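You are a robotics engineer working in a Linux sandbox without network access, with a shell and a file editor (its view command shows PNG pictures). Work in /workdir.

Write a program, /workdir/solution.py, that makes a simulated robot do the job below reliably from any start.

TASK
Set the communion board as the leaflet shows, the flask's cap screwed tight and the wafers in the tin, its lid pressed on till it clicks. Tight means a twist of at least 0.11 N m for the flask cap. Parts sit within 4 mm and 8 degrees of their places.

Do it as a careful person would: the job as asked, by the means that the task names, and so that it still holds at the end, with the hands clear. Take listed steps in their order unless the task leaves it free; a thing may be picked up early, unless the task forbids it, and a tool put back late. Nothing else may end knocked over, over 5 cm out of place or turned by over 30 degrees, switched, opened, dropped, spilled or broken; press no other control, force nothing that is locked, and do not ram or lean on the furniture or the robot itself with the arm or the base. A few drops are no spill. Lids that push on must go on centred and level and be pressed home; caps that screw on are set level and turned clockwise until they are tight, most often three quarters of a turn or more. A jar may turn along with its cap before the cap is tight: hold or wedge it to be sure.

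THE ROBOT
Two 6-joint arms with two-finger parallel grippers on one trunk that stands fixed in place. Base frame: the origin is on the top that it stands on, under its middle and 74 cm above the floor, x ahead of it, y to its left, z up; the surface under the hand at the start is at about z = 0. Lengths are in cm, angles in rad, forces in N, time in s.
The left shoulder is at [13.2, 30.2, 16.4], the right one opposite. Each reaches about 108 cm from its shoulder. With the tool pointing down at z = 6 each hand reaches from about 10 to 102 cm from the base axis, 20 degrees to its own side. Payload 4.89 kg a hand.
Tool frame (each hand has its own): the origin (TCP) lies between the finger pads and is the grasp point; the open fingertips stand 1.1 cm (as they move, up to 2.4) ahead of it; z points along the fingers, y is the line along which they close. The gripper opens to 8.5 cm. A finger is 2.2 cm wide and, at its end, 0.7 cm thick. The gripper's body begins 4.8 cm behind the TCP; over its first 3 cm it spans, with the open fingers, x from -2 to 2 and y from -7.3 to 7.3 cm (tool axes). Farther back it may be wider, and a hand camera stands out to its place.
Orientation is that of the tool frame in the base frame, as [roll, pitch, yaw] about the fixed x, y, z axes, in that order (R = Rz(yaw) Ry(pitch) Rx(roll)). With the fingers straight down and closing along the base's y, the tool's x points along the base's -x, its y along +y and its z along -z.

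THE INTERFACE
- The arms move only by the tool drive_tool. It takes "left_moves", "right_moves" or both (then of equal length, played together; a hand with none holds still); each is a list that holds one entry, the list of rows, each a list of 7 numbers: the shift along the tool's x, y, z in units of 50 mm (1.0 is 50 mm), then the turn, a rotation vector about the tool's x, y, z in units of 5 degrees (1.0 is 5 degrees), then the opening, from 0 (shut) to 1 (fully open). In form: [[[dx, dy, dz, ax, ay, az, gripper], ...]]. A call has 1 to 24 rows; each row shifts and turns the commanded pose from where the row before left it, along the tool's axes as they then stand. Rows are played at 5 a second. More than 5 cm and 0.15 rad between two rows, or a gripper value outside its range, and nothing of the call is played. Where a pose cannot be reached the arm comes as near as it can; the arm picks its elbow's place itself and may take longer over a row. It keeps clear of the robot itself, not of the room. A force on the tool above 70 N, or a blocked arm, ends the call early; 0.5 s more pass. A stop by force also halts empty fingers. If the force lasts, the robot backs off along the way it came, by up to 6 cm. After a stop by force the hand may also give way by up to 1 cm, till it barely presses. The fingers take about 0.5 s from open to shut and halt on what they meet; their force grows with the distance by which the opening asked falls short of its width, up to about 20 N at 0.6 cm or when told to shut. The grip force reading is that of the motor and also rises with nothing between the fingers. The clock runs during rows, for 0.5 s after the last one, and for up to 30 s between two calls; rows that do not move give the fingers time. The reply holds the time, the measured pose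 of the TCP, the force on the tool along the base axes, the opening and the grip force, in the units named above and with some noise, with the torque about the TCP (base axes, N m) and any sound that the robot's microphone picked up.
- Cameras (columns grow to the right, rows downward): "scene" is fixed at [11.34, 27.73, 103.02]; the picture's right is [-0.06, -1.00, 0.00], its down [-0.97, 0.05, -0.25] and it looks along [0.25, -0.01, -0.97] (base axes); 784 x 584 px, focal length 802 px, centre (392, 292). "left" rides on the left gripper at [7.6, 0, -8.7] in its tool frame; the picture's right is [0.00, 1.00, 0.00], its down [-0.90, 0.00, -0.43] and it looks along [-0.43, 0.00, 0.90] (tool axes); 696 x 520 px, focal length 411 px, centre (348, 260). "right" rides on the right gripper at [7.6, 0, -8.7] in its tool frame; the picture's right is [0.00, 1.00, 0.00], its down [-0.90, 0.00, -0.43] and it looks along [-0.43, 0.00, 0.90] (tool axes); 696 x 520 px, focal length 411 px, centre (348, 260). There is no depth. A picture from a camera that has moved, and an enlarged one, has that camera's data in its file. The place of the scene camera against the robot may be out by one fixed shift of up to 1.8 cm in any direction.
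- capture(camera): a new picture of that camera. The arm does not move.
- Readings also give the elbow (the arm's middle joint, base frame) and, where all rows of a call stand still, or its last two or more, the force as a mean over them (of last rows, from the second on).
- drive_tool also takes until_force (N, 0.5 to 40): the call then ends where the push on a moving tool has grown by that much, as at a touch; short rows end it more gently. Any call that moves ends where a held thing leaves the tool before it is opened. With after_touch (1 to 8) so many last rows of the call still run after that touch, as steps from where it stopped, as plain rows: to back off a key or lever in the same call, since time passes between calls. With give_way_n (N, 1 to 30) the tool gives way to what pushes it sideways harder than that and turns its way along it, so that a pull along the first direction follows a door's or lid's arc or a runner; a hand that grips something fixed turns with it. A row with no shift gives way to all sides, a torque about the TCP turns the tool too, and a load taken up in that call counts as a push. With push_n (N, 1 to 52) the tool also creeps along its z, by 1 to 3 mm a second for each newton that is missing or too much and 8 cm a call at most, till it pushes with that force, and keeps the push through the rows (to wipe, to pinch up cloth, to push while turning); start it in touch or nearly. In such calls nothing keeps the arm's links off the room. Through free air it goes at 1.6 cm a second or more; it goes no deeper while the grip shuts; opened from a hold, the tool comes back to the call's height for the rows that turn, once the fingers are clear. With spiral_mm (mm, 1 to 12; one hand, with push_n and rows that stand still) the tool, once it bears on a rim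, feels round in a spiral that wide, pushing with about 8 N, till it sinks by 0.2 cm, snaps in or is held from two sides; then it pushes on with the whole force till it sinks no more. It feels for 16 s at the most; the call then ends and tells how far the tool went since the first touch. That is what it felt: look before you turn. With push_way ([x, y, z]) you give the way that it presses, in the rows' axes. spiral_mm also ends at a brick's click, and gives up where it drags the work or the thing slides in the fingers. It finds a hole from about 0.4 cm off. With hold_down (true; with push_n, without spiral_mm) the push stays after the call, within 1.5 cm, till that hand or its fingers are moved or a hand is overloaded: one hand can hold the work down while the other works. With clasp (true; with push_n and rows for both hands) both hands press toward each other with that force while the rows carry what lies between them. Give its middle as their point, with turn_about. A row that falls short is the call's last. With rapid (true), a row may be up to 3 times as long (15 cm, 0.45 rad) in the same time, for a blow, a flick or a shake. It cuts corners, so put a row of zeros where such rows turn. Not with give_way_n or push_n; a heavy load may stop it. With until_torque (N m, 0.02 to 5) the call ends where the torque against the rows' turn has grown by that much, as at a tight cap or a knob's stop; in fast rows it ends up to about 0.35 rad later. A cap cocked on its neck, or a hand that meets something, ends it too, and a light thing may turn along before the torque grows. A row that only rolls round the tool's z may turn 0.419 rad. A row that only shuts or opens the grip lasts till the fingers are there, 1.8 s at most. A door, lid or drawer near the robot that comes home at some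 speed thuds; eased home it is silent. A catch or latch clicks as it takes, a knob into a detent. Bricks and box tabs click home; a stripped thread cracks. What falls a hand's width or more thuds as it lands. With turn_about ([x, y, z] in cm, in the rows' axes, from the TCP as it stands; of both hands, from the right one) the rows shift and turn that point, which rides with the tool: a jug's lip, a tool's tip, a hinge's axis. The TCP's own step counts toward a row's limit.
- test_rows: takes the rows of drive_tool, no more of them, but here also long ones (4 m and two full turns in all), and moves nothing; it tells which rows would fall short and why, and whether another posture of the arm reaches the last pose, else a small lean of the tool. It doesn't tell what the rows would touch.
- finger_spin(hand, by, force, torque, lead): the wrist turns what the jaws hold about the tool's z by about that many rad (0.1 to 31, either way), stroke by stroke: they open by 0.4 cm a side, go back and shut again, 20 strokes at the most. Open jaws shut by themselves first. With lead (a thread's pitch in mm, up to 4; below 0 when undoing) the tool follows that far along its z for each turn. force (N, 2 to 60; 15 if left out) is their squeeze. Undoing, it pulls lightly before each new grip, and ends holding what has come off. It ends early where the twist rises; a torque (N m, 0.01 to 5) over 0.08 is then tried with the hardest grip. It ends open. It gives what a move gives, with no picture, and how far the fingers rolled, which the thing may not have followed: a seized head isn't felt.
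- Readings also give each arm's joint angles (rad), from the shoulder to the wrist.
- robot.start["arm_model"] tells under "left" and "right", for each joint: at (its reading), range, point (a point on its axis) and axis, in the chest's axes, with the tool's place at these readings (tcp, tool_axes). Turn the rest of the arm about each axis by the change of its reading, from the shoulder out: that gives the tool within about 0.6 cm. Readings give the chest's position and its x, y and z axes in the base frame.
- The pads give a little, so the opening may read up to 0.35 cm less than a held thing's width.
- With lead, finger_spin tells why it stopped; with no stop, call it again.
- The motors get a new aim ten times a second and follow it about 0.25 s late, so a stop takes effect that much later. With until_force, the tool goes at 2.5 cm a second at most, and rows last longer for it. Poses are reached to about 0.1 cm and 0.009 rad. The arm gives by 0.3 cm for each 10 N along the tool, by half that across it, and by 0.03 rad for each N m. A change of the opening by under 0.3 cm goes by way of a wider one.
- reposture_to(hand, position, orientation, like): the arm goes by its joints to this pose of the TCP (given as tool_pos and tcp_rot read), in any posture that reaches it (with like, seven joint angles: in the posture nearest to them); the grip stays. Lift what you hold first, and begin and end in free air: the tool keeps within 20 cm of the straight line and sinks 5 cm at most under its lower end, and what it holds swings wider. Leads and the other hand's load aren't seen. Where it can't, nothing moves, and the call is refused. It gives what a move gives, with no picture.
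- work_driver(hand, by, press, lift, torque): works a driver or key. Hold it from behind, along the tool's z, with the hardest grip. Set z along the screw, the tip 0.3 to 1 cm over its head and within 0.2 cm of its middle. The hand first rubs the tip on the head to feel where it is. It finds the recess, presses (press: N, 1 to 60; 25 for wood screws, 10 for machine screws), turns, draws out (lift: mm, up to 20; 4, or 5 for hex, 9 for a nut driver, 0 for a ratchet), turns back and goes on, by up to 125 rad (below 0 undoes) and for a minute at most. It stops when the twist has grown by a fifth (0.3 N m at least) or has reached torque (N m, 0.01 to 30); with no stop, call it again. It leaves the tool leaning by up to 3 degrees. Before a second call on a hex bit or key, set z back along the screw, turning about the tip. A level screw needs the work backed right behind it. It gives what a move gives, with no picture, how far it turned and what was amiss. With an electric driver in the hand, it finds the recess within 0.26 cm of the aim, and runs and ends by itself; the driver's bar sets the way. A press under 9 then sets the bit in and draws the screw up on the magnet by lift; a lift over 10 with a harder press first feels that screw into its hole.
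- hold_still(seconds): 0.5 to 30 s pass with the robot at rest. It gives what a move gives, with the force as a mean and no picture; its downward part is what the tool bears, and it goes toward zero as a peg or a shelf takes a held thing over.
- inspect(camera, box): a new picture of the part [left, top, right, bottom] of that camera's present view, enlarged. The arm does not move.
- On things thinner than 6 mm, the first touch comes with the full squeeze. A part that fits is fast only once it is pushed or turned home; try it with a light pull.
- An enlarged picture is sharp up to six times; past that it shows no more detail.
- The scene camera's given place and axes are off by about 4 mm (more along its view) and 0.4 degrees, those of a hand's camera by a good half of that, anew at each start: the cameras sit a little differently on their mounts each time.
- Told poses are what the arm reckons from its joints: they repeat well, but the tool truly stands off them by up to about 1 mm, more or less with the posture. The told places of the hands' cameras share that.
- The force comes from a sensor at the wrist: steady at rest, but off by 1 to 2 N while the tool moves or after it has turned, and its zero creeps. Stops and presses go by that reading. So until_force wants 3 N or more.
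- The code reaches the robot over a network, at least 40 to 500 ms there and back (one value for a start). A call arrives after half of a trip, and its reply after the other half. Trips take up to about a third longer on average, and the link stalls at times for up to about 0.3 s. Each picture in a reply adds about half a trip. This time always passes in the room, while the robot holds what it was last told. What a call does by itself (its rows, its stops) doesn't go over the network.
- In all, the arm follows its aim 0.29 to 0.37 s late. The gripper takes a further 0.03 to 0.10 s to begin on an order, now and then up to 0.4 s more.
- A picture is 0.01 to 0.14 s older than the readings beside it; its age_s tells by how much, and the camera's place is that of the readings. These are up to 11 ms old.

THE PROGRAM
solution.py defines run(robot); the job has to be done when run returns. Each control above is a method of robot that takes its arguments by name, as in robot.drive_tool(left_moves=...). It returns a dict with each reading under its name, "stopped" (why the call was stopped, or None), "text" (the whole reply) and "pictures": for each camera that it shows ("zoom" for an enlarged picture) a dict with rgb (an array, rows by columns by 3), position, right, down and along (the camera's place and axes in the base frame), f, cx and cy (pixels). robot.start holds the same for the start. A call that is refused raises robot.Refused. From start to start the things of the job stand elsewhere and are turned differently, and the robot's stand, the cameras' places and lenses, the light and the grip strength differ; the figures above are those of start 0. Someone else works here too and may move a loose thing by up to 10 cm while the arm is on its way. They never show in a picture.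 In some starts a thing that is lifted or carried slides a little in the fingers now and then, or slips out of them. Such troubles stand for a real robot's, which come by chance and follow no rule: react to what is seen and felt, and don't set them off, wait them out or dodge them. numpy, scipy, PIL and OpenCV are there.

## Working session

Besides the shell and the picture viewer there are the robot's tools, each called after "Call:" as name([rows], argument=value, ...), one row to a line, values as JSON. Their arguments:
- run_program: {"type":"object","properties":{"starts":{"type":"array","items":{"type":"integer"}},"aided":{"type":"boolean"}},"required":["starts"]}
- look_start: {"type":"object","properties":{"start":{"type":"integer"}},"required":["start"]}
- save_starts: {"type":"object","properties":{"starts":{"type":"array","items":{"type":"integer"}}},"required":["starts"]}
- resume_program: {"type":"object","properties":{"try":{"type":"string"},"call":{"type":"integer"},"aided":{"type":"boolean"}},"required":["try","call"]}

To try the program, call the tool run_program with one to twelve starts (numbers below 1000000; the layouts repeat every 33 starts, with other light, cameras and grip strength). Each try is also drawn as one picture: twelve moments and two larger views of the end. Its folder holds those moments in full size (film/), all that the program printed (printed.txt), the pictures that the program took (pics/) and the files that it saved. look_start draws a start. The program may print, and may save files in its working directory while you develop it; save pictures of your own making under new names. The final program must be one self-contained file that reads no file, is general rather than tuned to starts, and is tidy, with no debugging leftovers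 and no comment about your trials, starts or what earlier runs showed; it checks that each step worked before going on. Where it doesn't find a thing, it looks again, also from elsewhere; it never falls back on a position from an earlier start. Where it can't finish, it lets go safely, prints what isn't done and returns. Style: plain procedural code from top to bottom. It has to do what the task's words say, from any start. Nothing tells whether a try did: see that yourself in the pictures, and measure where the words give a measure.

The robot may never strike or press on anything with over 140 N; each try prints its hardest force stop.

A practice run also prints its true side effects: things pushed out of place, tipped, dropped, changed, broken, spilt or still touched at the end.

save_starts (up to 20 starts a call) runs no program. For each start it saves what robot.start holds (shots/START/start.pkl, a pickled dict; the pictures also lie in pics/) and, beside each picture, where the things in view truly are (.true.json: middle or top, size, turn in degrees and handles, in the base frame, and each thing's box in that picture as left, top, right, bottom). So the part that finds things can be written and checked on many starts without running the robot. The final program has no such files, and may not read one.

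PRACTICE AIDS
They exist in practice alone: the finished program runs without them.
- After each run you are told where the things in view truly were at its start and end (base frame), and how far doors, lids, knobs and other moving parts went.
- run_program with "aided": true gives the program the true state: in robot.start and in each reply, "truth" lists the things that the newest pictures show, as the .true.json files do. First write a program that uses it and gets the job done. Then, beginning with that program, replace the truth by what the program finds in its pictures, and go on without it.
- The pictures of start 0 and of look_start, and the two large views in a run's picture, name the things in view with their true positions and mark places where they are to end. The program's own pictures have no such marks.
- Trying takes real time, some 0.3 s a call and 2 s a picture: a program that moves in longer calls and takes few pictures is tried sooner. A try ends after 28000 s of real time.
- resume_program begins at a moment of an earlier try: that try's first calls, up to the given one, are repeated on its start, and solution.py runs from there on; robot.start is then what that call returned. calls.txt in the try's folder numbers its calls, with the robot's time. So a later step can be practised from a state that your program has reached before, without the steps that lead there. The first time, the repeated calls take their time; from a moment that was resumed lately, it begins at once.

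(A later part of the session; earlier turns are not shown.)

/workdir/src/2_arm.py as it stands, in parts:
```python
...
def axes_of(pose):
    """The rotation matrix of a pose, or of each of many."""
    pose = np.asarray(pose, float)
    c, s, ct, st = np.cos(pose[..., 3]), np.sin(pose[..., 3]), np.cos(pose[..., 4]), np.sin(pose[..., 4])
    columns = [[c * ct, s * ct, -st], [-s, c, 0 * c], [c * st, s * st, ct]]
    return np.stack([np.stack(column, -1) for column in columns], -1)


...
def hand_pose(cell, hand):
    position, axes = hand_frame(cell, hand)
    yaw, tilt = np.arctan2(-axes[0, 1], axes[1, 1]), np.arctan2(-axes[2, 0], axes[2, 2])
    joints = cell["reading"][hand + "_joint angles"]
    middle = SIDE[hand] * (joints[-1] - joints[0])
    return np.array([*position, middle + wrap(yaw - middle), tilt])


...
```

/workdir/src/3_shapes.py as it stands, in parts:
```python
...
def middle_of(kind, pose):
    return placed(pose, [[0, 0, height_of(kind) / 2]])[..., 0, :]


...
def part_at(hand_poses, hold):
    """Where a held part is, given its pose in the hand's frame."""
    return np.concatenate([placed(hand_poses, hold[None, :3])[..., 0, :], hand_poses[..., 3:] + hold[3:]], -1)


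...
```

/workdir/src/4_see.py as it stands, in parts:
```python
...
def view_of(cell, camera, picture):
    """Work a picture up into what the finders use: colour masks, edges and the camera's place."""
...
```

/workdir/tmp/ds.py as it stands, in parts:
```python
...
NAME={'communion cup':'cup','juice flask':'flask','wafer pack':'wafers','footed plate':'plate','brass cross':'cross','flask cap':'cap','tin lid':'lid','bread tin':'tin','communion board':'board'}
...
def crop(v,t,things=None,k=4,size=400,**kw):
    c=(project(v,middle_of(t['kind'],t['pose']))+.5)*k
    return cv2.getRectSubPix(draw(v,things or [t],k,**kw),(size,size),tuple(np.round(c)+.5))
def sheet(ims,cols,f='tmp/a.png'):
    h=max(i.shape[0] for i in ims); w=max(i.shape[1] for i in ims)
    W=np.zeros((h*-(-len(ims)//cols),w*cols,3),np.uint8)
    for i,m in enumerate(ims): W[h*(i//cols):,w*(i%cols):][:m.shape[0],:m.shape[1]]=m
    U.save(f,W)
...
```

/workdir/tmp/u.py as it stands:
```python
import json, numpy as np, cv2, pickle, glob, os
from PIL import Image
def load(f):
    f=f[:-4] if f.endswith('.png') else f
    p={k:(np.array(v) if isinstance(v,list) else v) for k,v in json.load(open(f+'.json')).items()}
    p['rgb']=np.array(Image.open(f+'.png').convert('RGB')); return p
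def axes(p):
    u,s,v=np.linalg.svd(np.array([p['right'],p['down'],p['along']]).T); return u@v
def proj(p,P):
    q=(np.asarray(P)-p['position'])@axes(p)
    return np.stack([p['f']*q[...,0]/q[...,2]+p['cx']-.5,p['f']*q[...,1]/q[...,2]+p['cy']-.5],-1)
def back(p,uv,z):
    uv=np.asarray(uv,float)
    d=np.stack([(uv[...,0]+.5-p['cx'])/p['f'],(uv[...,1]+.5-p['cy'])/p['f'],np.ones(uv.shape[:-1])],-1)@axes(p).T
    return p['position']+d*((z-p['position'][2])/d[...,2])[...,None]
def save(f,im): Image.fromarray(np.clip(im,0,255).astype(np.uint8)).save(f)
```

```bash
cd /workdir && cat src/7_job.py; cat tmp/ds.py
```

```text
# ---------------------------------------------------------------- picking up and setting down

def seat_goal(cell, step):
    """A part's place on the board.  Covers are put on with the hand upright."""
    kind, _, _, rim = step
    pose = raised(seat_pose(cell, step), THREAD_LENGTH * (kind == "cap"))
    return {"step": step, "poses": turns_of(kind, pose), "costs": 0.0, "lift": rim - pose[2] + 1.0,
            "ledge": 0.0 if kind in COVERS else rim, "tilts": (-0.1, 0.1) if kind in COVERS else (-0.6, 1.1)}


def table_goal(cell, kind, near, tilt=0.0):
    """Free places on the table, not far off, from which the right hand can take a part again from straight above."""
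    spots = ground_grid(*WORK_AREA, 2.0, 0).reshape(-1, 3)
    balls = np.column_stack([spots + 2.5 * UP, np.full(len(spots), radius_of(kind))])[:, None]
    room = np.minimum(thing_gaps(cell["things"], balls).min(0), clutter_gap(cell, balls - [0, 0, 2.5, 0]) - 1)
    left, right, way = (np.linalg.norm(spots[:, :2] - point[:2], axis=1) for point in (*cell["base"].values(), near))
    costs = np.where((room > 1.5) & (left > 22) & (right > 35) & (right < 80), 0.06 * way + 0.6 * (5 - room), np.inf)
    poses, prices = [], []
    while len(poses) < 6 and np.isfinite(costs.min()):
        spot = spots[costs.argmin()]
        poses.append([resting(kind, *spot, yaw, tilt) for yaw in np.arange(0, 2 * np.pi, np.pi / 8)])
        prices += [costs.min()] * len(poses[-1])
        costs[np.linalg.norm(spots - spot, axis=1) < 7] = np.inf
    if not poses:
        raise Setback("there is no free place on the table")
    return {"step": None, "poses": np.concatenate(poses), "costs": np.array(prices), "lift": 1.2, "ledge": 0.0,
            "tilts": (-0.8, 1.6)}


def pick_up(cell, thing, plan):
    hand, kind, hold = plan["hand"], thing["kind"], plan["hold"]
    width = GRIP[kind][0]
    lift = look_lift(kind, thing["pose"], plan["pick"])
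    cell["gap"][hand] = width + GRIP_ROOM
    go_to(cell, hand, raised(plan["pick"], lift), plan["park"])
    before = thing["pose"]
    check_surroundings(cell, look(cell, hand), thing)
    change = (thing["pose"] - before) * [1, 1, 1, len(turns_of(kind, before)) <= 2, 0]
    if np.linalg.norm(change[:2]) > 0.6:
        raise Setback(f"the {kind} has shifted")
    grasp = unwound(cell, hand, hand_for(part_at(plan["pick"], hold) + change, hold))[0]
    move(cell, hand, raised(grasp, lift - 1.5))
    if move(cell, hand, grasp, step=0.5, until_force=6):
        move(cell, hand, raised(grasp, lift))
        raise Setback(f"the fingers met something on the way down to the {kind}")
    move_exactly(cell, hand, grasp)
    set_gap(cell, hand, 0)
    if abs(finger_gap(cell, hand) - width) > 0.35:
        set_gap(cell, hand, width + GRIP_ROOM)
        move(cell, hand, raised(grasp, lift))
        raise Setback(f"the fingers did not close on the {kind}")
    cell["things"] = others_than(cell, thing)
    cell["load"][hand] = {"kind": kind, "hold": hold}
    if move(cell, hand, raised(grasp, 1.0), step=0.5, rest=0):
        raise Setback(f"the {kind} could not be lifted")


def check_hold(cell, hand, view):
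    """Measure how the part sits in the fingers; it may have slid or swung."""
    load, here = cell["load"][hand], hand_pose(cell, hand)
    kind, contact = load["kind"], np.array([0, 0, -GRIP[load["kind"]][1], 0, 0])
    pivot = hand_for(load["hold"], contact)

    def fitted(start, spread, reaches):
        values = fit(lambda trial: [(view, kind, part_at(here, part_at(trial, contact)))], start, spread, reaches)
        hold = part_at(values, contact)
        return likeness([view], kind, part_at(here, hold))[0][0], hold * [1, 1, 1, 0, 1]

    score, hold = fitted(pivot, (0.05, 0.02, 0.02, 0.0001, 0.003), (4, 2.5, 1.5, 1.5))
    for slide, swing in product((0, 0.4, 0.8, 1.3), (0, -0.2, 0.2)):
        start = pivot + [slide * np.sin(here[4]), 0, -slide * np.cos(here[4]), 0, swing]
        other_score, other = fitted(start, (0.3, 0.02, 0.3, 0.0001, 0.1), (12, 8, 5, 3, 2, 1.5))
        if other_score > score + 0.08:
            score, hold = other_score - 0.08, other
    if score < 0.5 * KIT[kind]["match"]:
        raise Setback(f"the {kind} does not sit properly in the fingers")
    load["hold"] = hold


def line_up(cell, hand, goal):
    """Bring the held part just above its goal, by what the camera shows of both.  Returns the hand's pose for landing."""
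    load, index = cell["load"][hand], None
    kind = load["kind"]
    for _ in range(6):
        if index is None:
            poses = landing_poses(kind, load["hold"], goal)
            station = poses, landing_costs(cell, hand, kind, poses, goal), GRIP[kind][0] + RELEASE_ROOM, goal["lift"] + 4
            choice = choose(cell, hand, [station])
            if choice is None:
                raise Setback(f"there is no room to set the {kind} down")
            _, park, (index,) = choice
            go_to(cell, hand, raised(poses[index], goal["lift"]), park)
        view = look(cell, hand)
        check_hold(cell, hand, view)
        if goal["step"]:
            held = {"kind": kind, "pose": part_at(hand_pose(cell, hand), load["hold"])}
            pose, matches, _ = recognise(cell, view, cell["board"], [held])
            set_board(cell, pose) if matches else relocate_board(cell)
            goal = seat_goal(cell, goal["step"])
            if not matches:
                index = None
                continue
        landing = unwound(cell, hand, landing_poses(kind, load["hold"], goal)[index])[0]
        error = raised(landing, goal["lift"]) - hand_pose(cell, hand)
        if np.linalg.norm(error[:3]) < 0.3 and abs(error[4]) < 0.05:
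            move_exactly(cell, hand, raised(landing, goal["lift"] - 0.6))
            return landing
        move_exactly(cell, hand, raised(landing, goal["lift"]))
    raise Setback(f"the {kind} could not be lined up")


def lower(cell, hand, goal):
    """Ease the held part down into its place, feeling for anything that stops it early."""
    kind = cell["load"][hand]["kind"]
    for attempt in range(3):
        landing = line_up(cell, hand, goal)
        move(cell, hand, raised(landing, -0.15), step=0.15, until_force=4)
        if attempt and hand_pose(cell, hand)[2] - landing[2] > 0.4 and goal["step"]:
            play(cell, hand, rest=8, push_n=5, spiral_mm=3)
        if not is_holding(cell, hand):
            raise Setback(f"the {kind} slipped out of the fingers")
        if hand_pose(cell, hand)[2] - landing[2] < 0.4 or not goal["step"]:
            return
        move_exactly(cell, hand, raised(landing, goal["lift"]))
    raise Setback(f"the {kind} does not go into its place")


def is_holding(cell, hand):
    return finger_gap(cell, hand) > 0.5 * GRIP[cell["load"][hand]["kind"]][0]


def let_go(cell, hand):
    """Open the fingers and draw them up clear of the part.  Returns the part as a loose thing."""
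    load, here = cell["load"].pop(hand), hand_pose(cell, hand)
    thing = {"kind": load["kind"], "pose": part_at(here, load["hold"])}
    cell["things"].append(thing)
    set_gap(cell, hand, GRIP[thing["kind"]][0] + RELEASE_ROOM)
    move(cell, hand, raised(here, look_lift(thing["kind"], thing["pose"], here)), step=1.5, rest=2)
    return thing


def set_aside(cell, hand, goal):
    lower(cell, hand, goal)
    thing = let_go(cell, hand)
    thing["pose"][[2, 4]] = goal["poses"][0, [2, 4]]
    thing["set aside"] = goal["poses"][0, 4] == 0


# ---------------------------------------------------------------- the cap and the lid

def roll_room(cell, hand):
    """How far the upright hand can turn from here, clockwise and the other way."""
    here, gap, room = hand_pose(cell, hand), GRIP["cap"][0] + RELEASE_ROOM, []
    for way in (-1, 1):
        poses = here + np.outer(np.arange(0.1, 6, 0.1), [0, 0, 0, way, 0])
        things = [thing for thing in cell["things"] if thing["kind"] not in ("flask", "cap")]
        clear = thing_gaps(things, moving_balls(cell, hand, poses, gap)).min(0) > 0.5
        clear &= self_clearance(cell, hand, poses, gap, hand_pose(cell, OTHER[hand])) > SELF_MARGIN
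        room.append(max(0.1 * np.cumprod(clear).sum() - 0.15, 0))
    return room


def roll_rows(angle, step):
    """Rows that turn the hand clockwise about its own axis."""
    count = int(abs(angle) / step) + 1
    return [[0, 0, 0, 0, 0, np.degrees(angle / count) / 5]] * count


def run_down(cell, hand, least):
    """Turn the gripped cap clockwise, stroke by stroke, till it sinks no more.  A light push keeps the flask still."""
    centre, turned = hand_pose(cell, hand), 0.0
    while True:
        stroke = roll_room(cell, hand)[0]
        play(cell, hand, rest=3, push_n=7)
        height = hand_pose(cell, hand)[2]
        play(cell, hand, roll_rows(stroke, 0.25), push_n=7)
        turned += stroke / (2 * np.pi)
        sank = height - hand_pose(cell, hand)[2]
        set_gap(cell, hand, GRIP["cap"][0] + RELEASE_ROOM)
        if turned > least + 2.5 or (turned > least and sank < 0.5 * THREAD_PITCH * stroke / (2 * np.pi)):
            return
        back = roll_room(cell, hand)[1]
        if back < 0.5:
            raise Setback("there is no room to turn the cap")
        play(cell, hand, roll_rows(-back, 0.4))
        centre[3] = hand_pose(cell, hand)[3]
        move_exactly(cell, hand, raised(centre, -min(turned * THREAD_PITCH, THREAD_LENGTH)))
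        set_gap(cell, hand, 0)


def touch_top(cell, hand, step, gap):
    """Set the fingertips on the middle of a cover."""
    pose = raised(seat_pose(cell, step), height_of(step[0]) + tip_ahead(gap))
    pose[3], cell["gap"][hand] = hand_pose(cell, hand)[3], gap
    move(cell, hand, raised(pose, 1.2), step=0.5)
    move_exactly(cell, hand, raised(pose, 0.8))
    if not move(cell, hand, raised(pose, -0.5), step=0.12, until_force=4):
        raise Setback(f"the {step[0]} is not under the fingers")
    return pose


def tighten(cell, hand, step):
    """Wedge the flask down in its recess by pressing on the cap, and twist.  Returns the twist that the cap bore."""
    clockwise, back = roll_room(cell, hand)
    play(cell, hand, roll_rows(-np.clip(1.2 - clockwise, 0, back), 0.4))
    pose = touch_top(cell, hand, step, 0.9)
    play(cell, hand, [[0] * 6] * 6 + roll_rows(min(1.0, clockwise + back), 0.06), push_n=42)
    loaded, pose[3] = cell["reading"][hand + "_torque"][2], hand_pose(cell, hand)[3]
    play(cell, hand, [[0, 0, -0.1, 0, 0, 0]] * 5)
    move(cell, hand, raised(pose, 2.2))
    return loaded - cell["reading"][hand + "_torque"][2]


def screw_on(cell, hand, step):
    grip = raised(hand_pose(cell, hand), -THREAD_LENGTH)
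    run_down(cell, hand, 2.5)
    thing = let_go(cell, hand)
    for _ in range(3):
        if tighten(cell, hand, step) > TIGHT:
            return thing
        set_gap(cell, hand, GRIP["cap"][0] + RELEASE_ROOM)
        grip[3] = hand_pose(cell, hand)[3]
        move_exactly(cell, hand, grip)
        set_gap(cell, hand, 0)
        run_down(cell, hand, 0.5)
    raise Setback("the cap does not come tight")


def press_on(cell, hand, step):
    """Press the lid home, first in the grip and then with the fingertips, and listen for its click."""
    play(cell, hand, rest=4, push_n=8)
    thing = let_go(cell, hand)
    for force in (25, 45):
        pose = touch_top(cell, hand, step, 2.5)
        play(cell, hand, rest=6, push_n=force)
        play(cell, hand, [[0, 0, -0.1, 0, 0, 0]] * 5)
        move(cell, hand, raised(pose, 2.2))
        if "snap" in cell["heard"] or "click" in cell["heard"]:
            return thing
    raise Setback("the lid did not click")


# ---------------------------------------------------------------- the job

def plan_step(cell, step):
    """The next trip toward a step: straight to the board, else by way of the table, else clearing a neighbour away."""
    kind, best, limit = step[0], None, np.inf
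    parts = loose_parts(cell, kind)
    for thing in parts:
        plan = plan_trip(cell, thing, seat_goal(cell, step), limit)
        if plan:
            best, limit = (thing, plan), plan["cost"]
    for thing in parts:
        for tilt in (0.0, FALLEN[kind][0])[:1 + (abs(thing["pose"][4]) > 2)]:
            if limit > DETOUR + 1 and not thing.get("set aside"):
                plan = plan_trip(cell, thing, table_goal(cell, kind, thing["pose"], tilt), limit - DETOUR)
                if plan:
                    best, limit = (thing, plan), plan["cost"] + DETOUR
    if best:
        return best
    places = np.array([parts[0]["pose"][:2], seat_pose(cell, step)[:2], cell["base"]["left"][:2]])
    for thing in sorted(loose_parts(cell), key=lambda thing: np.linalg.norm(places - thing["pose"][:2], axis=1).min()
                        - 2 * height_of(thing["kind"])):
        plan = not thing.get("set aside") and plan_trip(cell, thing, table_goal(cell, thing["kind"], thing["pose"]))
        if plan:
            return thing, plan
    raise Setback(f"no hand can get at the {kind}")


def do_step(cell, step):
    kind = step[0]
    while True:
        if "last place" in cell:
            with suppress(Setback):
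                search(cell, missing_kinds(cell))
        if not loose_parts(cell, kind):
            search(cell, [kind])
        chart_clutter(cell)
        thing, plan = plan_step(cell, step)
        hand = plan["hand"]
        if hand not in cell["mount"]:
            calibrate(cell, hand)
            continue
        pick_up(cell, thing, plan)
        if plan["goal"]["step"]:
            break
        set_aside(cell, hand, plan["goal"])
    cell["heard"] = ""
    lower(cell, hand, seat_goal(cell, step))
    thing = {"cap": screw_on, "lid": press_on}[kind](cell, hand, step) if kind in COVERS else let_go(cell, hand)
    thing.update(step=step, pose=seat_pose(cell, step))
    if kind in COVERS:
        set_gap(cell, hand, GRIP[kind][0] + RELEASE_ROOM)
    pose, matches, _ = recognise(cell, look(cell, hand), thing)
    if not matches or np.linalg.norm(pose[:2] - thing["pose"][:2]) > 0.3:
        cell["fallen"].add(kind)
        lose(cell, thing)
        raise Setback(f"the {kind} does not sit in its place")


def recover(cell):
    """After a setback, stand whatever is still held on the table, and note what has been dropped."""
    for hand, load in list(cell["load"].items()):
        kind, pose = load["kind"], part_at(hand_pose(cell, hand), load["hold"])
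        if is_holding(cell, hand):
            with suppress(Setback):
                set_aside(cell, hand, table_goal(cell, kind, pose))
        if hand in cell["load"]:
            cell["fallen"].add(kind)
            lose(cell, let_go(cell, hand))


def persist(cell, action, *arguments):
    """Carry an action out, trying again after setbacks.  Returns whether it worked."""
    for _ in range(6):
        try:
            action(cell, *arguments)
            return True
        except Setback as setback:
            print(f"Setback: {setback}.")
            with suppress(Setback):
                recover(cell)
    return False


def run(robot):
    start = robot.start
    cell = {"robot": robot, "reading": start, "heard": "", "worker": "right", "load": {}, "mount": {}, "greens": {},
            "things": [], "views": [], "fallen": set(), "gap": dict.fromkeys(SIDE, WIDE_OPEN),
            "base": {hand: np.add(start["arm_model"][hand]["point"][0], start["chest position"]) for hand in SIDE},
            "clutter": np.full(ground_grid(*WORK_AREA, 1.0, 0).shape[:2], CLUTTER_TOP)}
    if not persist(cell, survey):
        print("Nothing is done: the board was not found.")
        return
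    if missing_kinds(cell):
        with suppress(Setback):
            search(cell, missing_kinds(cell))
    undone = []
    for step in STEPS:
        if any(step[1] == other[1] for other in undone) or not persist(cell, do_step, step):
            undone.append(step)
    with suppress(Setback):
        look_down_on(cell, cell["board"]["pose"], 28, 0.0)
    print("Not done: " + ", ".join(step[0] for step in undone) + "." if undone else "The board is set.")
import sys,time; sys.path.insert(0,'tmp')
import u as U, glob, pickle, json
import numpy as np
np.set_printoptions(precision=3,suppress=True,linewidth=200)
for f in sorted(glob.glob('src/[1-9]_*.py')): exec(compile(open(f).read(),f,'exec'))
NAME={'communion cup':'cup','juice flask':'flask','wafer pack':'wafers','footed plate':'plate','brass cross':'cross','flask cap':'cap','tin lid':'lid','bread tin':'tin','communion board':'board'}
def mkcell(s):
    st=pickle.load(open(f'shots/{s%33}/start.pkl','rb'))
    return dict(robot=None,reading=st,heard='',gap={h:8.5 for h in SIDE},base={h:np.add(st['arm_model'][h]['point'][0],st['chest position']) for h in SIDE},greens={},mount={})
def truth(T):
    return [dict(kind=NAME[t['name']],pose=np.array([*t['centre'][:2],0,np.radians(t['yaw']),0])) for t in T if t['name'] in NAME]
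def dataset(s):
    D,T=pickle.load(open(f'runs/013_start{s}/data.pkl','rb')); cell=mkcell(s)
    fs=[f for f in sorted(glob.glob(f'runs/013_start{s}/pics/*.png')) if '000_' not in f]; V=[]
    for d,f in zip(D,fs):
        d['rgb']=U.load(f)['rgb']; cell['reading']=d['reading']
        v=view_of(cell,d['cam'],d); v.update(tag=d['tag'],rgb=d['rgb'],file=f); V.append(v)
    return cell,V,truth(T)
def draw(v,things,k=2,mask=True,occl=False):
    im=v['rgb'].astype(float); im=(im/255)**.7*255
    if mask: im[v['range']<900]=im[v['range']<900]*.6+[60,0,60]
    im=cv2.resize(im.astype(np.uint8),None,fx=k,fy=k,interpolation=cv2.INTER_CUBIC)
    for t in things:
        p,n=outline(v,t['kind'],t['pose'],[o for o in things if o is not t] if occl else ())
        for q in project(v,placed(t['pose'],p)):
            if abs(q).max()<2000: cv2.circle(im,tuple(int(round(a)) for a in (q+.5)*k-.5),1,(0,255,255),-1)
    return im
def crop(v,t,things=None,k=4,size=400,**kw):
    c=(project(v,middle_of(t['kind'],t['pose']))+.5)*k
    return cv2.getRectSubPix(draw(v,things or [t],k,**kw),(size,size),tuple(np.round(c)+.5))
def sheet(ims,cols,f='tmp/a.png'):
    h=max(i.shape[0] for i in ims); w=max(i.shape[1] for i in ims)
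    W=np.zeros((h*-(-len(ims)//cols),w*cols,3),np.uint8)
    for i,m in enumerate(ims): W[h*(i//cols):,w*(i%cols):][:m.shape[0],:m.shape[1]]=m
    U.save(f,W)
def calibrated(s):
    cell,V,T=dataset(s); M=pickle.load(open('tmp/mounts.pkl','rb'))
    V=[remounted(v,M[s,v['camera']][5:]) if (s,v['camera']) in M else v for v in V]
    return cell,V,T
```

```bash
cd /workdir && ls runs; ls runs/015_start0 runs/015_start0/pics | head -80; cat tmp/u.py; head -c 9000 runs/015_start0/log.txt
```

```text
003_start0
004_start0
005_start0
006_start0
007_start0
008_start0
009_start0
010_start0
011_start0
012_start0
013_start12
013_start14
013_start2
013_start3
013_start4
013_start8
014_start0
015_start0
runs/015_start0:
calls.txt
data.pkl
film
film.png
log.txt
pics
printed.txt
solution.py

runs/015_start0/pics:
000_left.json
000_left.png
000_right.json
000_right.png
000_scene.json
000_scene.png
006_right.json
006_right.png
009_right.json
009_right.png
013_right.json
013_right.png
016_right.json
016_right.png
020_right.json
020_right.png
023_right.json
023_right.png
028_right.json
028_right.png
032_right.json
032_right.png
037_right.json
037_right.png
042_right.json
042_right.png
050_right.json
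050_right.png
064_right.json
064_right.png
069_right.json
069_right.png
077_right.json
077_right.png
081_right.json
081_right.png
089_right.json
089_right.png
094_right.json
094_right.png
135_right.json
135_right.png
142_right.json
142_right.png
146_right.json
146_right.png
150_right.json
150_right.png
162_right.json
162_right.png
170_right.json
170_right.png
173_right.json
173_right.png
177_right.json
177_right.png
180_right.json
180_right.png
191_right.json
191_right.png
199_right.json
199_right.png
205_right.json
205_right.png
209_right.json
209_right.png
212_right.json
212_right.png
222_right.json
import json, numpy as np, cv2, pickle, glob, os
from PIL import Image
def load(f):
    f=f[:-4] if f.endswith('.png') else f
    p={k:(np.array(v) if isinstance(v,list) else v) for k,v in json.load(open(f+'.json')).items()}
    p['rgb']=np.array(Image.open(f+'.png').convert('RGB')); return p
def axes(p):
    u,s,v=np.linalg.svd(np.array([p['right'],p['down'],p['along']]).T); return u@v
def proj(p,P):
    q=(np.asarray(P)-p['position'])@axes(p)
    return np.stack([p['f']*q[...,0]/q[...,2]+p['cx']-.5,p['f']*q[...,1]/q[...,2]+p['cy']-.5],-1)
def back(p,uv,z):
    uv=np.asarray(uv,float)
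    d=np.stack([(uv[...,0]+.5-p['cx'])/p['f'],(uv[...,1]+.5-p['cy'])/p['f'],np.ones(uv.shape[:-1])],-1)@axes(p).T
    return p['position']+d*((z-p['position'][2])/d[...,2])[...,None]
def save(f,im): Image.fromarray(np.clip(im,0,255).astype(np.uint8)).save(f)
[0 0] == survey
[34 57] calib right [-0.05  0.01 -0.31] [-0.06 -0.04 -0.11] [30.63 14.24 -0.01  4.72 -0.  ]
[34 57]    cand flask 0.00 0.50/9.8(18,17)
[34 57]    cand cap 0.00 0.76/5.0(40,39) 0.60/0.6(0,64) 0.50/0.6(1,73)
[34 57]    cand tin 0.00 0.65/3.7(10,24) 0.38/3.1(39,54) 0.28/1.6(54,7)
[34 57]    cand wafers 0.00 0.77/5.7(49,24)
[34 57]    cand lid 0.00 0.81/5.6(31,36) 0.12/0.5(-1,63)
[34 57]    cand plate 0.00 0.68/3.0(40,53) 0.33/3.5(10,25) 0.25/4.7(30,-4)
[34 57]    cand cross 0.00 0.59/3.3(43,46)
[34 57]    cand cup 0.00 0.63/6.1(43,15) 0.62/7.7(43,25) 0.58/5.0(49,9) 0.52/6.2(41,32) 0.38/4.1(11,24) 0.29/3.7(29,-5)
[34 57] stock 12.9s 10 views lid[30.67 36.28 -0.    0.04  0.  ] wafers[48.61 23.66  0.    0.05 -0.  ] cap[40.49 39.12 -0.    0.01 -0.  ] plate[39.66 53.39  0.   -0.03 -0.  ] tin[ 9.77 24.48  0.    0.   -0.  ] cup[43.24 14.96  0.    0.    0.  ] cup[43.25 25.18  0.   -0.01  0.  ] cross[42.57 45.73 -0.    3.02 -0.  ] cup[48.56  9.26  0.    0.05  0.  ] cup[40.77 32.3   0.   -0.01  0.  ] flask[18.32 16.54 -0.    0.05  0.  ] missing []
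[34 57] == do_step ('flask', (-9.2, 3.0), 0.8, 2.4)
[34 57] plan 0.3s flask[18.32 16.54 -0.    0.05  0.  ] right cost 1.6 pick [18.32 16.54  4.71  5.29  0.  ] park 1.50 
[40 79]   see cup [-0.02 -0.02 -0.   -0.  ] 0.14/0.9 NO
[40 79]   see cup [-0.09 -0.24  0.   -0.  ] 0.00/0.0 NO
[40 79]   see flask [ 0.09 -0.01 -0.    0.01] 0.50/2.2 
[42 81]     r {'until_force': 6} [18.44, 16.53, 4.76] F [-0.5, -0.5, 0.3] Tz 0.0 g 5.21   
[51 99]   hold flask [ 0.06 -0.03 -0.57  0.    0.  ] 0.46 gap 3.48
[51 99]   see board [0.   0.04 0.02 0.  ] 0.67/0.3 
[55 104]   hold flask [-0.01 -0.03 -0.    0.   -0.  ] 0.43 gap 3.48
[55 104]   see board [-0.01 -0.02 -0.01 -0.  ] 0.68/0.3 
[58 109]   landing [33.5  23.44  6.08  1.05 -0.  ]
[59 109]     r {'until_force': 4} [33.52, 23.49, 5.99] F [-0.2, -0.3, -0.2] Tz 0.0 g 3.48   
[62 117]   see flask [-0.    0.03  0.   -0.01] 0.46/1.5 
[62 117] == do_step ('cap', (-9.2, 3.0), 7.4, 8.6)
[62 117] plan 0.1s cap[40.49 39.12 -0.    0.01 -0.  ] right cost 1.0 pick [40.49 39.12  2.69  1.05  0.  ] park 1.50 
[65 122]   see lid [-0.01 -0.   -0.    0.  ] 0.62/1.6 
[65 122]   see cap [ 0.04  0.08 -0.   -0.  ] 0.79/2.2 
[65 122]   see cross [ 0.05  0.05 -0.   -0.02] 0.77/0.8 
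[65 122]   see cup [-0.05 -0.03  0.   -0.01] 0.83/2.2 
[67 123]     r {'until_force': 6} [40.52, 39.18, 2.67] F [-0.3, -0.1, 0.4] Tz 0.02 g 4.32   
[72 133]   hold cap [ 0.35 -0.01 -0.43 -0.   -0.04] 0.77 gap 2.69
[72 133]   see board [ 0.04  0.02 -0.01  0.  ] 0.71/0.4 
[76 137]   hold cap [-0.01 -0.   -0.    0.   -0.  ] 0.76 gap 2.69
[76 137]   see board [-0.01 -0.   -0.    0.  ] 0.69/0.4 
[79 142]   landing [33.49 23.3  11.12  1.05  0.04]
[80 142]     r {'until_force': 4} [33.45, 23.36, 11.27] F [0.0, -0.1, 0.3] Tz -0.02 g 2.69 stopped in row 9 (right hand): touch; the commanded pose now lies on the row's line, as far along as the tool   
[81 145]     r {'push_n': 7} [33.46, 23.37, 11.15] F [-1.2, -0.2, 6.0] Tz 0.01 g 2.69   
[82 146]     r {'push_n': 7} [33.55, 23.51, 11.15] F [1.7, 4.8, 7.7] Tz 0.1 g 2.69   
[89 162]     r {'push_n': 7} [33.52, 23.39, 10.37] F [0.8, 0.6, 1.2] Tz -0.03 g 0.0   
[90 164]     r {'push_n': 7} [33.55, 23.41, 8.33] F [-0.4, 0.1, 0.0] Tz 0.06 g 0.0   
[97 181]     r {'push_n': 7} [33.42, 23.45, 10.11] F [0.0, -0.4, 1.0] Tz -0.02 g 0.0   
[98 183]     r {'push_n': 7} [33.57, 23.58, 6.17] F [-0.4, 0.1, -0.3] Tz 0.05 g 0.0   
[105 200]     r {'push_n': 7} [33.44, 23.42, 9.92] F [0.4, -0.3, 0.5] Tz -0.05 g 0.0   
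[106 201]     r {'push_n': 7} [33.55, 23.52, 3.57] F [-0.4, 0.0, -1.0] Tz 0.07 g 0.0   
[107 213] !! SETBACK there is no room to turn the cap
[120 238]    cand cap 0.00 0.66/1.0(32,29) 0.32/0.8(30,38) 0.31/0.8(32,37)
[120 238]    cand cap 1.57 0.50/1.0(32,29) 0.33/0.9(29,37) 0.31/0.9(32,36)
[120 238]    cand cap 3.14 0.66/1.0(32,29) 0.32/0.8(30,38) 0.31/0.8(32,37)
[120 238] stock 0.8s 2 views cap[32.08 28.95  1.6  -0.    3.14] missing []
[120 238] plan 0.6s cross[42.57 45.73 -0.    3.02 -0.  ] left cost 5.3 pick [42.57 45.73  8.25  6.16  0.  ] park 1.18 ASIDE
[120 238]   route right [ 6.08 -6.37 64.    1.18  0.  ] None 0.0s
[120 238]   route left [40.81 49.58 64.    0.6   0.  ] None 0.0s
[120 238] !! SETBACK the left hand has no clear way to [41. 50. 64.]
[120 238] plan 0.6s cross[42.57 45.73 -0.    3.02 -0.  ] left cost 5.3 pick [42.57 45.73  8.25  6.16  0.  ] park 1.18 ASIDE
[120 238]   route right [ 6.08 -6.37 64.    1.18  0.  ] None 0.0s
[120 238]   route left [40.81 49.58 64.    0.6   0.  ] None 0.0s
[120 238] !! SETBACK the left hand has no clear way to [41. 50. 64.]
[120 238] plan 0.7s cross[42.57 45.73 -0.    3.02 -0.  ] left cost 5.3 pick [42.57 45.73  8.25  6.16  0.  ] park 1.18 ASIDE
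[120 238]   route right [ 6.08 -6.37 64.    1.18  0.  ] None 0.0s
[120 238]   route left [40.81 49.58 64.    0.6   0.  ] None 0.0s
[120 238] !! SETBACK the left hand has no clear way to [41. 50. 64.]
[120 238] plan 0.7s cross[42.57 45.73 -0.    3.02 -0.  ] left cost 5.3 pick [42.57 45.73  8.25  6.16  0.  ] park 1.18 ASIDE
[120 238]   route right [ 6.08 -6.37 64.    1.18  0.  ] None 0.0s
[120 238]   route left [40.81 49.58 64.    0.6   0.  ] None 0.0s
[120 238] !! SETBACK the left hand has no clear way to [41. 50. 64.]
[120 238] plan 0.7s cross[42.57 45.73 -0.    3.02 -0.  ] left cost 5.3 pick [42.57 45.73  8.25  6.16  0.  ] park 1.18 ASIDE
[120 238]   route right [ 6.08 -6.37 64.    1.18  0.  ] None 0.0s
[120 238]   route left [40.81 49.58 64.    0.6   0.  ] None 0.0s
[120 238] !! SETBACK the left hand has no clear way to [41. 50. 64.]
[120 238] == do_step ('tin', (8.8, 3.0), 0.8, 2.4)
[120 238] plan 0.2s tin[ 9.77 24.48  0.    0.   -0.  ] right cost 3.1 pick [ 9.77 24.48  3.38  1.83  0.  ] park 1.50 
[123 249]   see tin [ 0.09 -0.01 -0.   -0.  ] 0.52/2.2 
[125 251]     r {'until_force': 6} [9.81, 24.45, 3.35] F [-0.3, -0.1, 0.4] Tz -0.01 g 6.72   
[134 270]   hold tin [-0.19  0.01 -0.1   0.   -0.03] 0.66 gap 4.99
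[134 270]   see board [-0.03  0.12  0.    0.  ] 0.70/0.6 
[137 274]   landing [33.8   5.36  4.7  -1.04  0.03]
[138 274]     r {'until_force': 4} [33.79, 5.36, 4.57] F [-0.1, -0.2, -0.5] Tz 0.0 g 4.99   
[141 282]   see tin [ 0.07 -0.04  0.   -0.  ] 0.67/0.9 
[141 282] == do_step ('wafers', (8.8, 3.0), 1.25, 3.8)
[141 282] plan 0.2s wafers[48.61 23.66  0.    0.05 -0.  ] right cost 3.2 pick [48.61 23.66  4.59  0.05  0.  ] park 1.50 
[144 287]   see wafers [ 0.04 -0.03 -0.   -0.  ] 0.74/2.2 
[144 287]   see cup [-0.11 -0.03 -0.    0.01] 0.76/2.2 
[144 287]   see cup [-0.09 -0.03  0.    0.01] 0.82/2.2 
[144 287]   see cup [ 0.06  0.02  0.   -0.  ] 0.08/1.8 NO
[144 287] !! SETBACK the cup is not where it was
[147 292]    cand cup 0.00 0.78/3.7(43,25) 0.75/3.0(41,33) 0.73/2.2(43,15) 0.18/0.6(40,54) 0.17/2.5(54,27) 0.17/0.8(40,52)
[147 292] stock 0.4s 2 views cup[41.07 33.09  0.   -0.01 -0.  ] missing []
[147 292] plan 0.2s wafers[48.65 23.63  0.    0.05 -0.  ] right cost 3.4 pick [48.65 23.63  4.59  0.05  0.  ] park 1.50 
[150 298]   see wafers [-0.02 -0.02 -0.   -0.  ] 0.75/2.2 
[150 298]   see cup [-0.12 -0.04 -0.    0.  ] 0.76/2.2 
[150 298]   see cup [-0.1  -0.04  0.   -0.  ] 0.82/2.2 
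[150 298]   see cup [ 0.03  0.01  0.   -0.  ] 0.72/1.5 
[152 300]     r {'until_force': 6} [48.64, 23.56, 4.6] F [-0.2, 0.1, 0.1] Tz 0.0 g 4.92   
[160 313]   hold wafers [-0.02 -0.   -0.   -0.    0.  ] 0.66 gap 3.36
[160 313]   see board [ 0.02 -0.02  0.01 -0.  ] 0.72/0.5 
[163 318]   landing [33.7   5.57  6.33 -1.04 -0.  ]
[164 318]     r {'until_force': 4} [33.74, 5.68, 6.12] F [-0.4, 0.0, 0.7] Tz 0.02 g 3.36   
[167 327]   see wafers [0.05 0.17 0.   0.  ] 0.82/0.8 
[167 327] == do_step ('lid', (8.8, 3.0), 3.3, 3.8)
[167 327] plan 0.3s lid[30.67 36.28 -0.    0.04  0.  ] right cost 2.4 pick [30.67 36.28  2.34  5.8   0.  ] park 2.55 
[173 337]   see lid [-0.04  0.18 -0.   -0.  ] 0.40/2.2 NO
[173 337]   see cup [ 0.01 -0.02 -0.    0.  ] 0.23/1.1 NO
[173 337] !! SETBACK the lid is not where it was
[176 343]    cand lid 0.00 0.79/3.7(31,37)
[176 343] stock 0.3s 2 views lid[30.61 36.76 -0.    0.06 -0.  ] missing []
[176 343] plan 0.1s lid[30.61 36.76 -0.    0.06 -0.  ] right cost 2.1 pick [30.61 36.76  2.34  2.15  0.  ] park 2.55 
[179 348]   see cap [-0.05 -0.07  0.    0.01] 0.87/2.2 
[179 348]   see cup [ 0.06 -0.03  0.    0.  ] 0.58/0.6 
[179 348]   see lid [-0.02  0.02 -0.   -0.01] 0.72/2.2 
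[181 350]     r {'until_force': 6} [30.59, 36.8, 2.3] F [0.1, -0.1, -0.7] Tz 0.0 g 6.89   
[188 367]   hold lid [ 0.02 -0.    0.   -0.    0.  ] 0.78 gap 5.28
[188 367]   see board [-0.02  0.01 -0.    0.  ] 0.67/0.5 
[191 372]   landing [33.66  5.61  5.64 -1.04 -0.  ]
[192 372]     r {'until_force': 4} [33.59, 5.59, 5.66] F [-0.7, 0.4, 0.6] Tz -0.01 g 5.28 stopped in row 8 (right hand): touch; the commanded pose now lies on the row's line, as far along as the tool   
[193 375]     r {'push_n': 8} [33.63, 5.61, 5.57] F [-1.1, -0.8, 7.2] Tz 0.0 g 5.23   
[194 376]     r {} [33.64, 5.62, 5.59] F [-
```

```bash
cd /workdir && cat >> tmp/ds.py <<'EOF'
def runviews(d,sel=None):
    P=pickle.load(open(f'{d}/data.pkl','rb'))
    fs=sorted([f for f in glob.glob(f'{d}/pics/*.png') if '/000_' not in f],key=lambda f:int(f.split('/')[-1].split('_')[0])); V=[]; greens={}
    assert len(fs)==len(P),(len(fs),len(P))
    for i,(p,f) in enumerate(zip(P,fs)):
        if sel and not sel(p) and i>2: continue
        cell=dict(p['cell'],greens=greens,views=[]); pic=dict(p['pic'],rgb=U.load(f)['rgb'])
        v=view_of(cell,p['cam'],pic); v.update(rgb=pic['rgb'],file=f,cell=cell,call=p['call'],by=p['by'],truth=p['truth'])
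        if not sel or sel(p): V.append(v)
    return V
EOF
cat > tmp/t1.py <<'EOF'
exec(open('tmp/ds.py').read())
V=runviews('runs/015_start0',lambda p:p['by']=='line_up')
ims=[]
for v in V:
    c=v['cell']; h=v['camera']; L=c['load'][h]; hp=hand_pose(c,h); t=dict(kind=L['kind'],pose=part_at(hp,L['hold']))
    mid=middle_of(t['kind'],t['pose'])
    tr=[x for x in v['truth'] or [] if NAME.get(x['name'])==t['kind']]
    tr=sorted(tr,key=lambda x:np.linalg.norm(np.array(x['centre'])-mid))[:1]
    print(v['call'],t['kind'],hp,L['hold'],[( (np.array(x['centre'])-mid)@axes_of(hp),x.get('tilt'),x['size']) for x in tr])
    ims.append(crop(v,t,k=2,size=460,mask=False))
print(tr)
sheet(ims[:12],4)
EOF
python3 tmp/t1.py
```

```text
51 flask [33.67  23.4    8.18   1.051 -0.005] [-0.     0.    -4.705  0.     0.   ] [(array([-0.041,  0.061, -0.474]), 1, [3.6, 3.6, 7.8])]
55 flask [33.5   23.52   8.62   1.051 -0.002] [ 0.056 -0.031 -5.273  0.     0.004] [(array([-0.092,  0.021,  0.053]), 1, [3.6, 3.6, 7.8])]
72 cap [33.63  23.45  12.28   1.053 -0.002] [ 0.     0.    -2.687  0.    -0.   ] [(array([-0.062,  0.001,  0.007]), 1, [2.7, 2.7, 1.6])]
76 cap [33.49  23.35  12.78   1.053  0.042] [ 0.347 -0.01  -3.115 -0.    -0.04 ] [(array([-0.324,  0.063,  0.433]), 3, [2.7, 2.7, 1.6])]
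110 cap [16.02  18.18   4.14  -1.574  0.04 ] [ 0.341 -0.015 -3.115 -0.    -0.04 ] []
134 tin [33.69   5.57   7.23  -1.036 -0.002] [ 0.     0.    -3.378  0.    -0.   ] []
160 wafers [33.65   5.59  10.02  -1.043  0.002] [ 0.     0.    -4.587  0.    -0.   ] []
188 lid [33.73   5.57   7.1   -1.041  0.005] [ 0.     0.    -2.343  0.    -0.   ] []
233 plate [33.66  12.86   7.31  -1.566 -0.002] [ 0.    0.   -3.72  0.   -0.  ] []
237 plate [33.76  12.94   8.08  -1.565  0.026] [ 0.162  0.001 -4.641 -0.    -0.025] []
245 plate [33.77  13.03   8.01  -1.561  0.025] [ 0.175 -0.006 -4.639 -0.    -0.025] []
267 cross [33.81  18.73  11.78   1.578  0.003] [ 0.     0.    -8.247  0.    -0.   ] []
287 cup [26.4  22.98  7.97  2.36 -0.  ] [-0.     0.    -4.596  0.     0.   ] []
304 cup [26.54  17.17   7.92   2.109  0.003] [-0.     0.    -4.596  0.     0.   ] []
321 cup [26.61  11.57   8.02   2.103 -0.005] [ 0.     0.    -4.596  0.    -0.   ] []
342 cup [26.58   5.94   8.07  -2.079 -0.002] [-0.     0.    -4.596  0.     0.   ] []
[]
```

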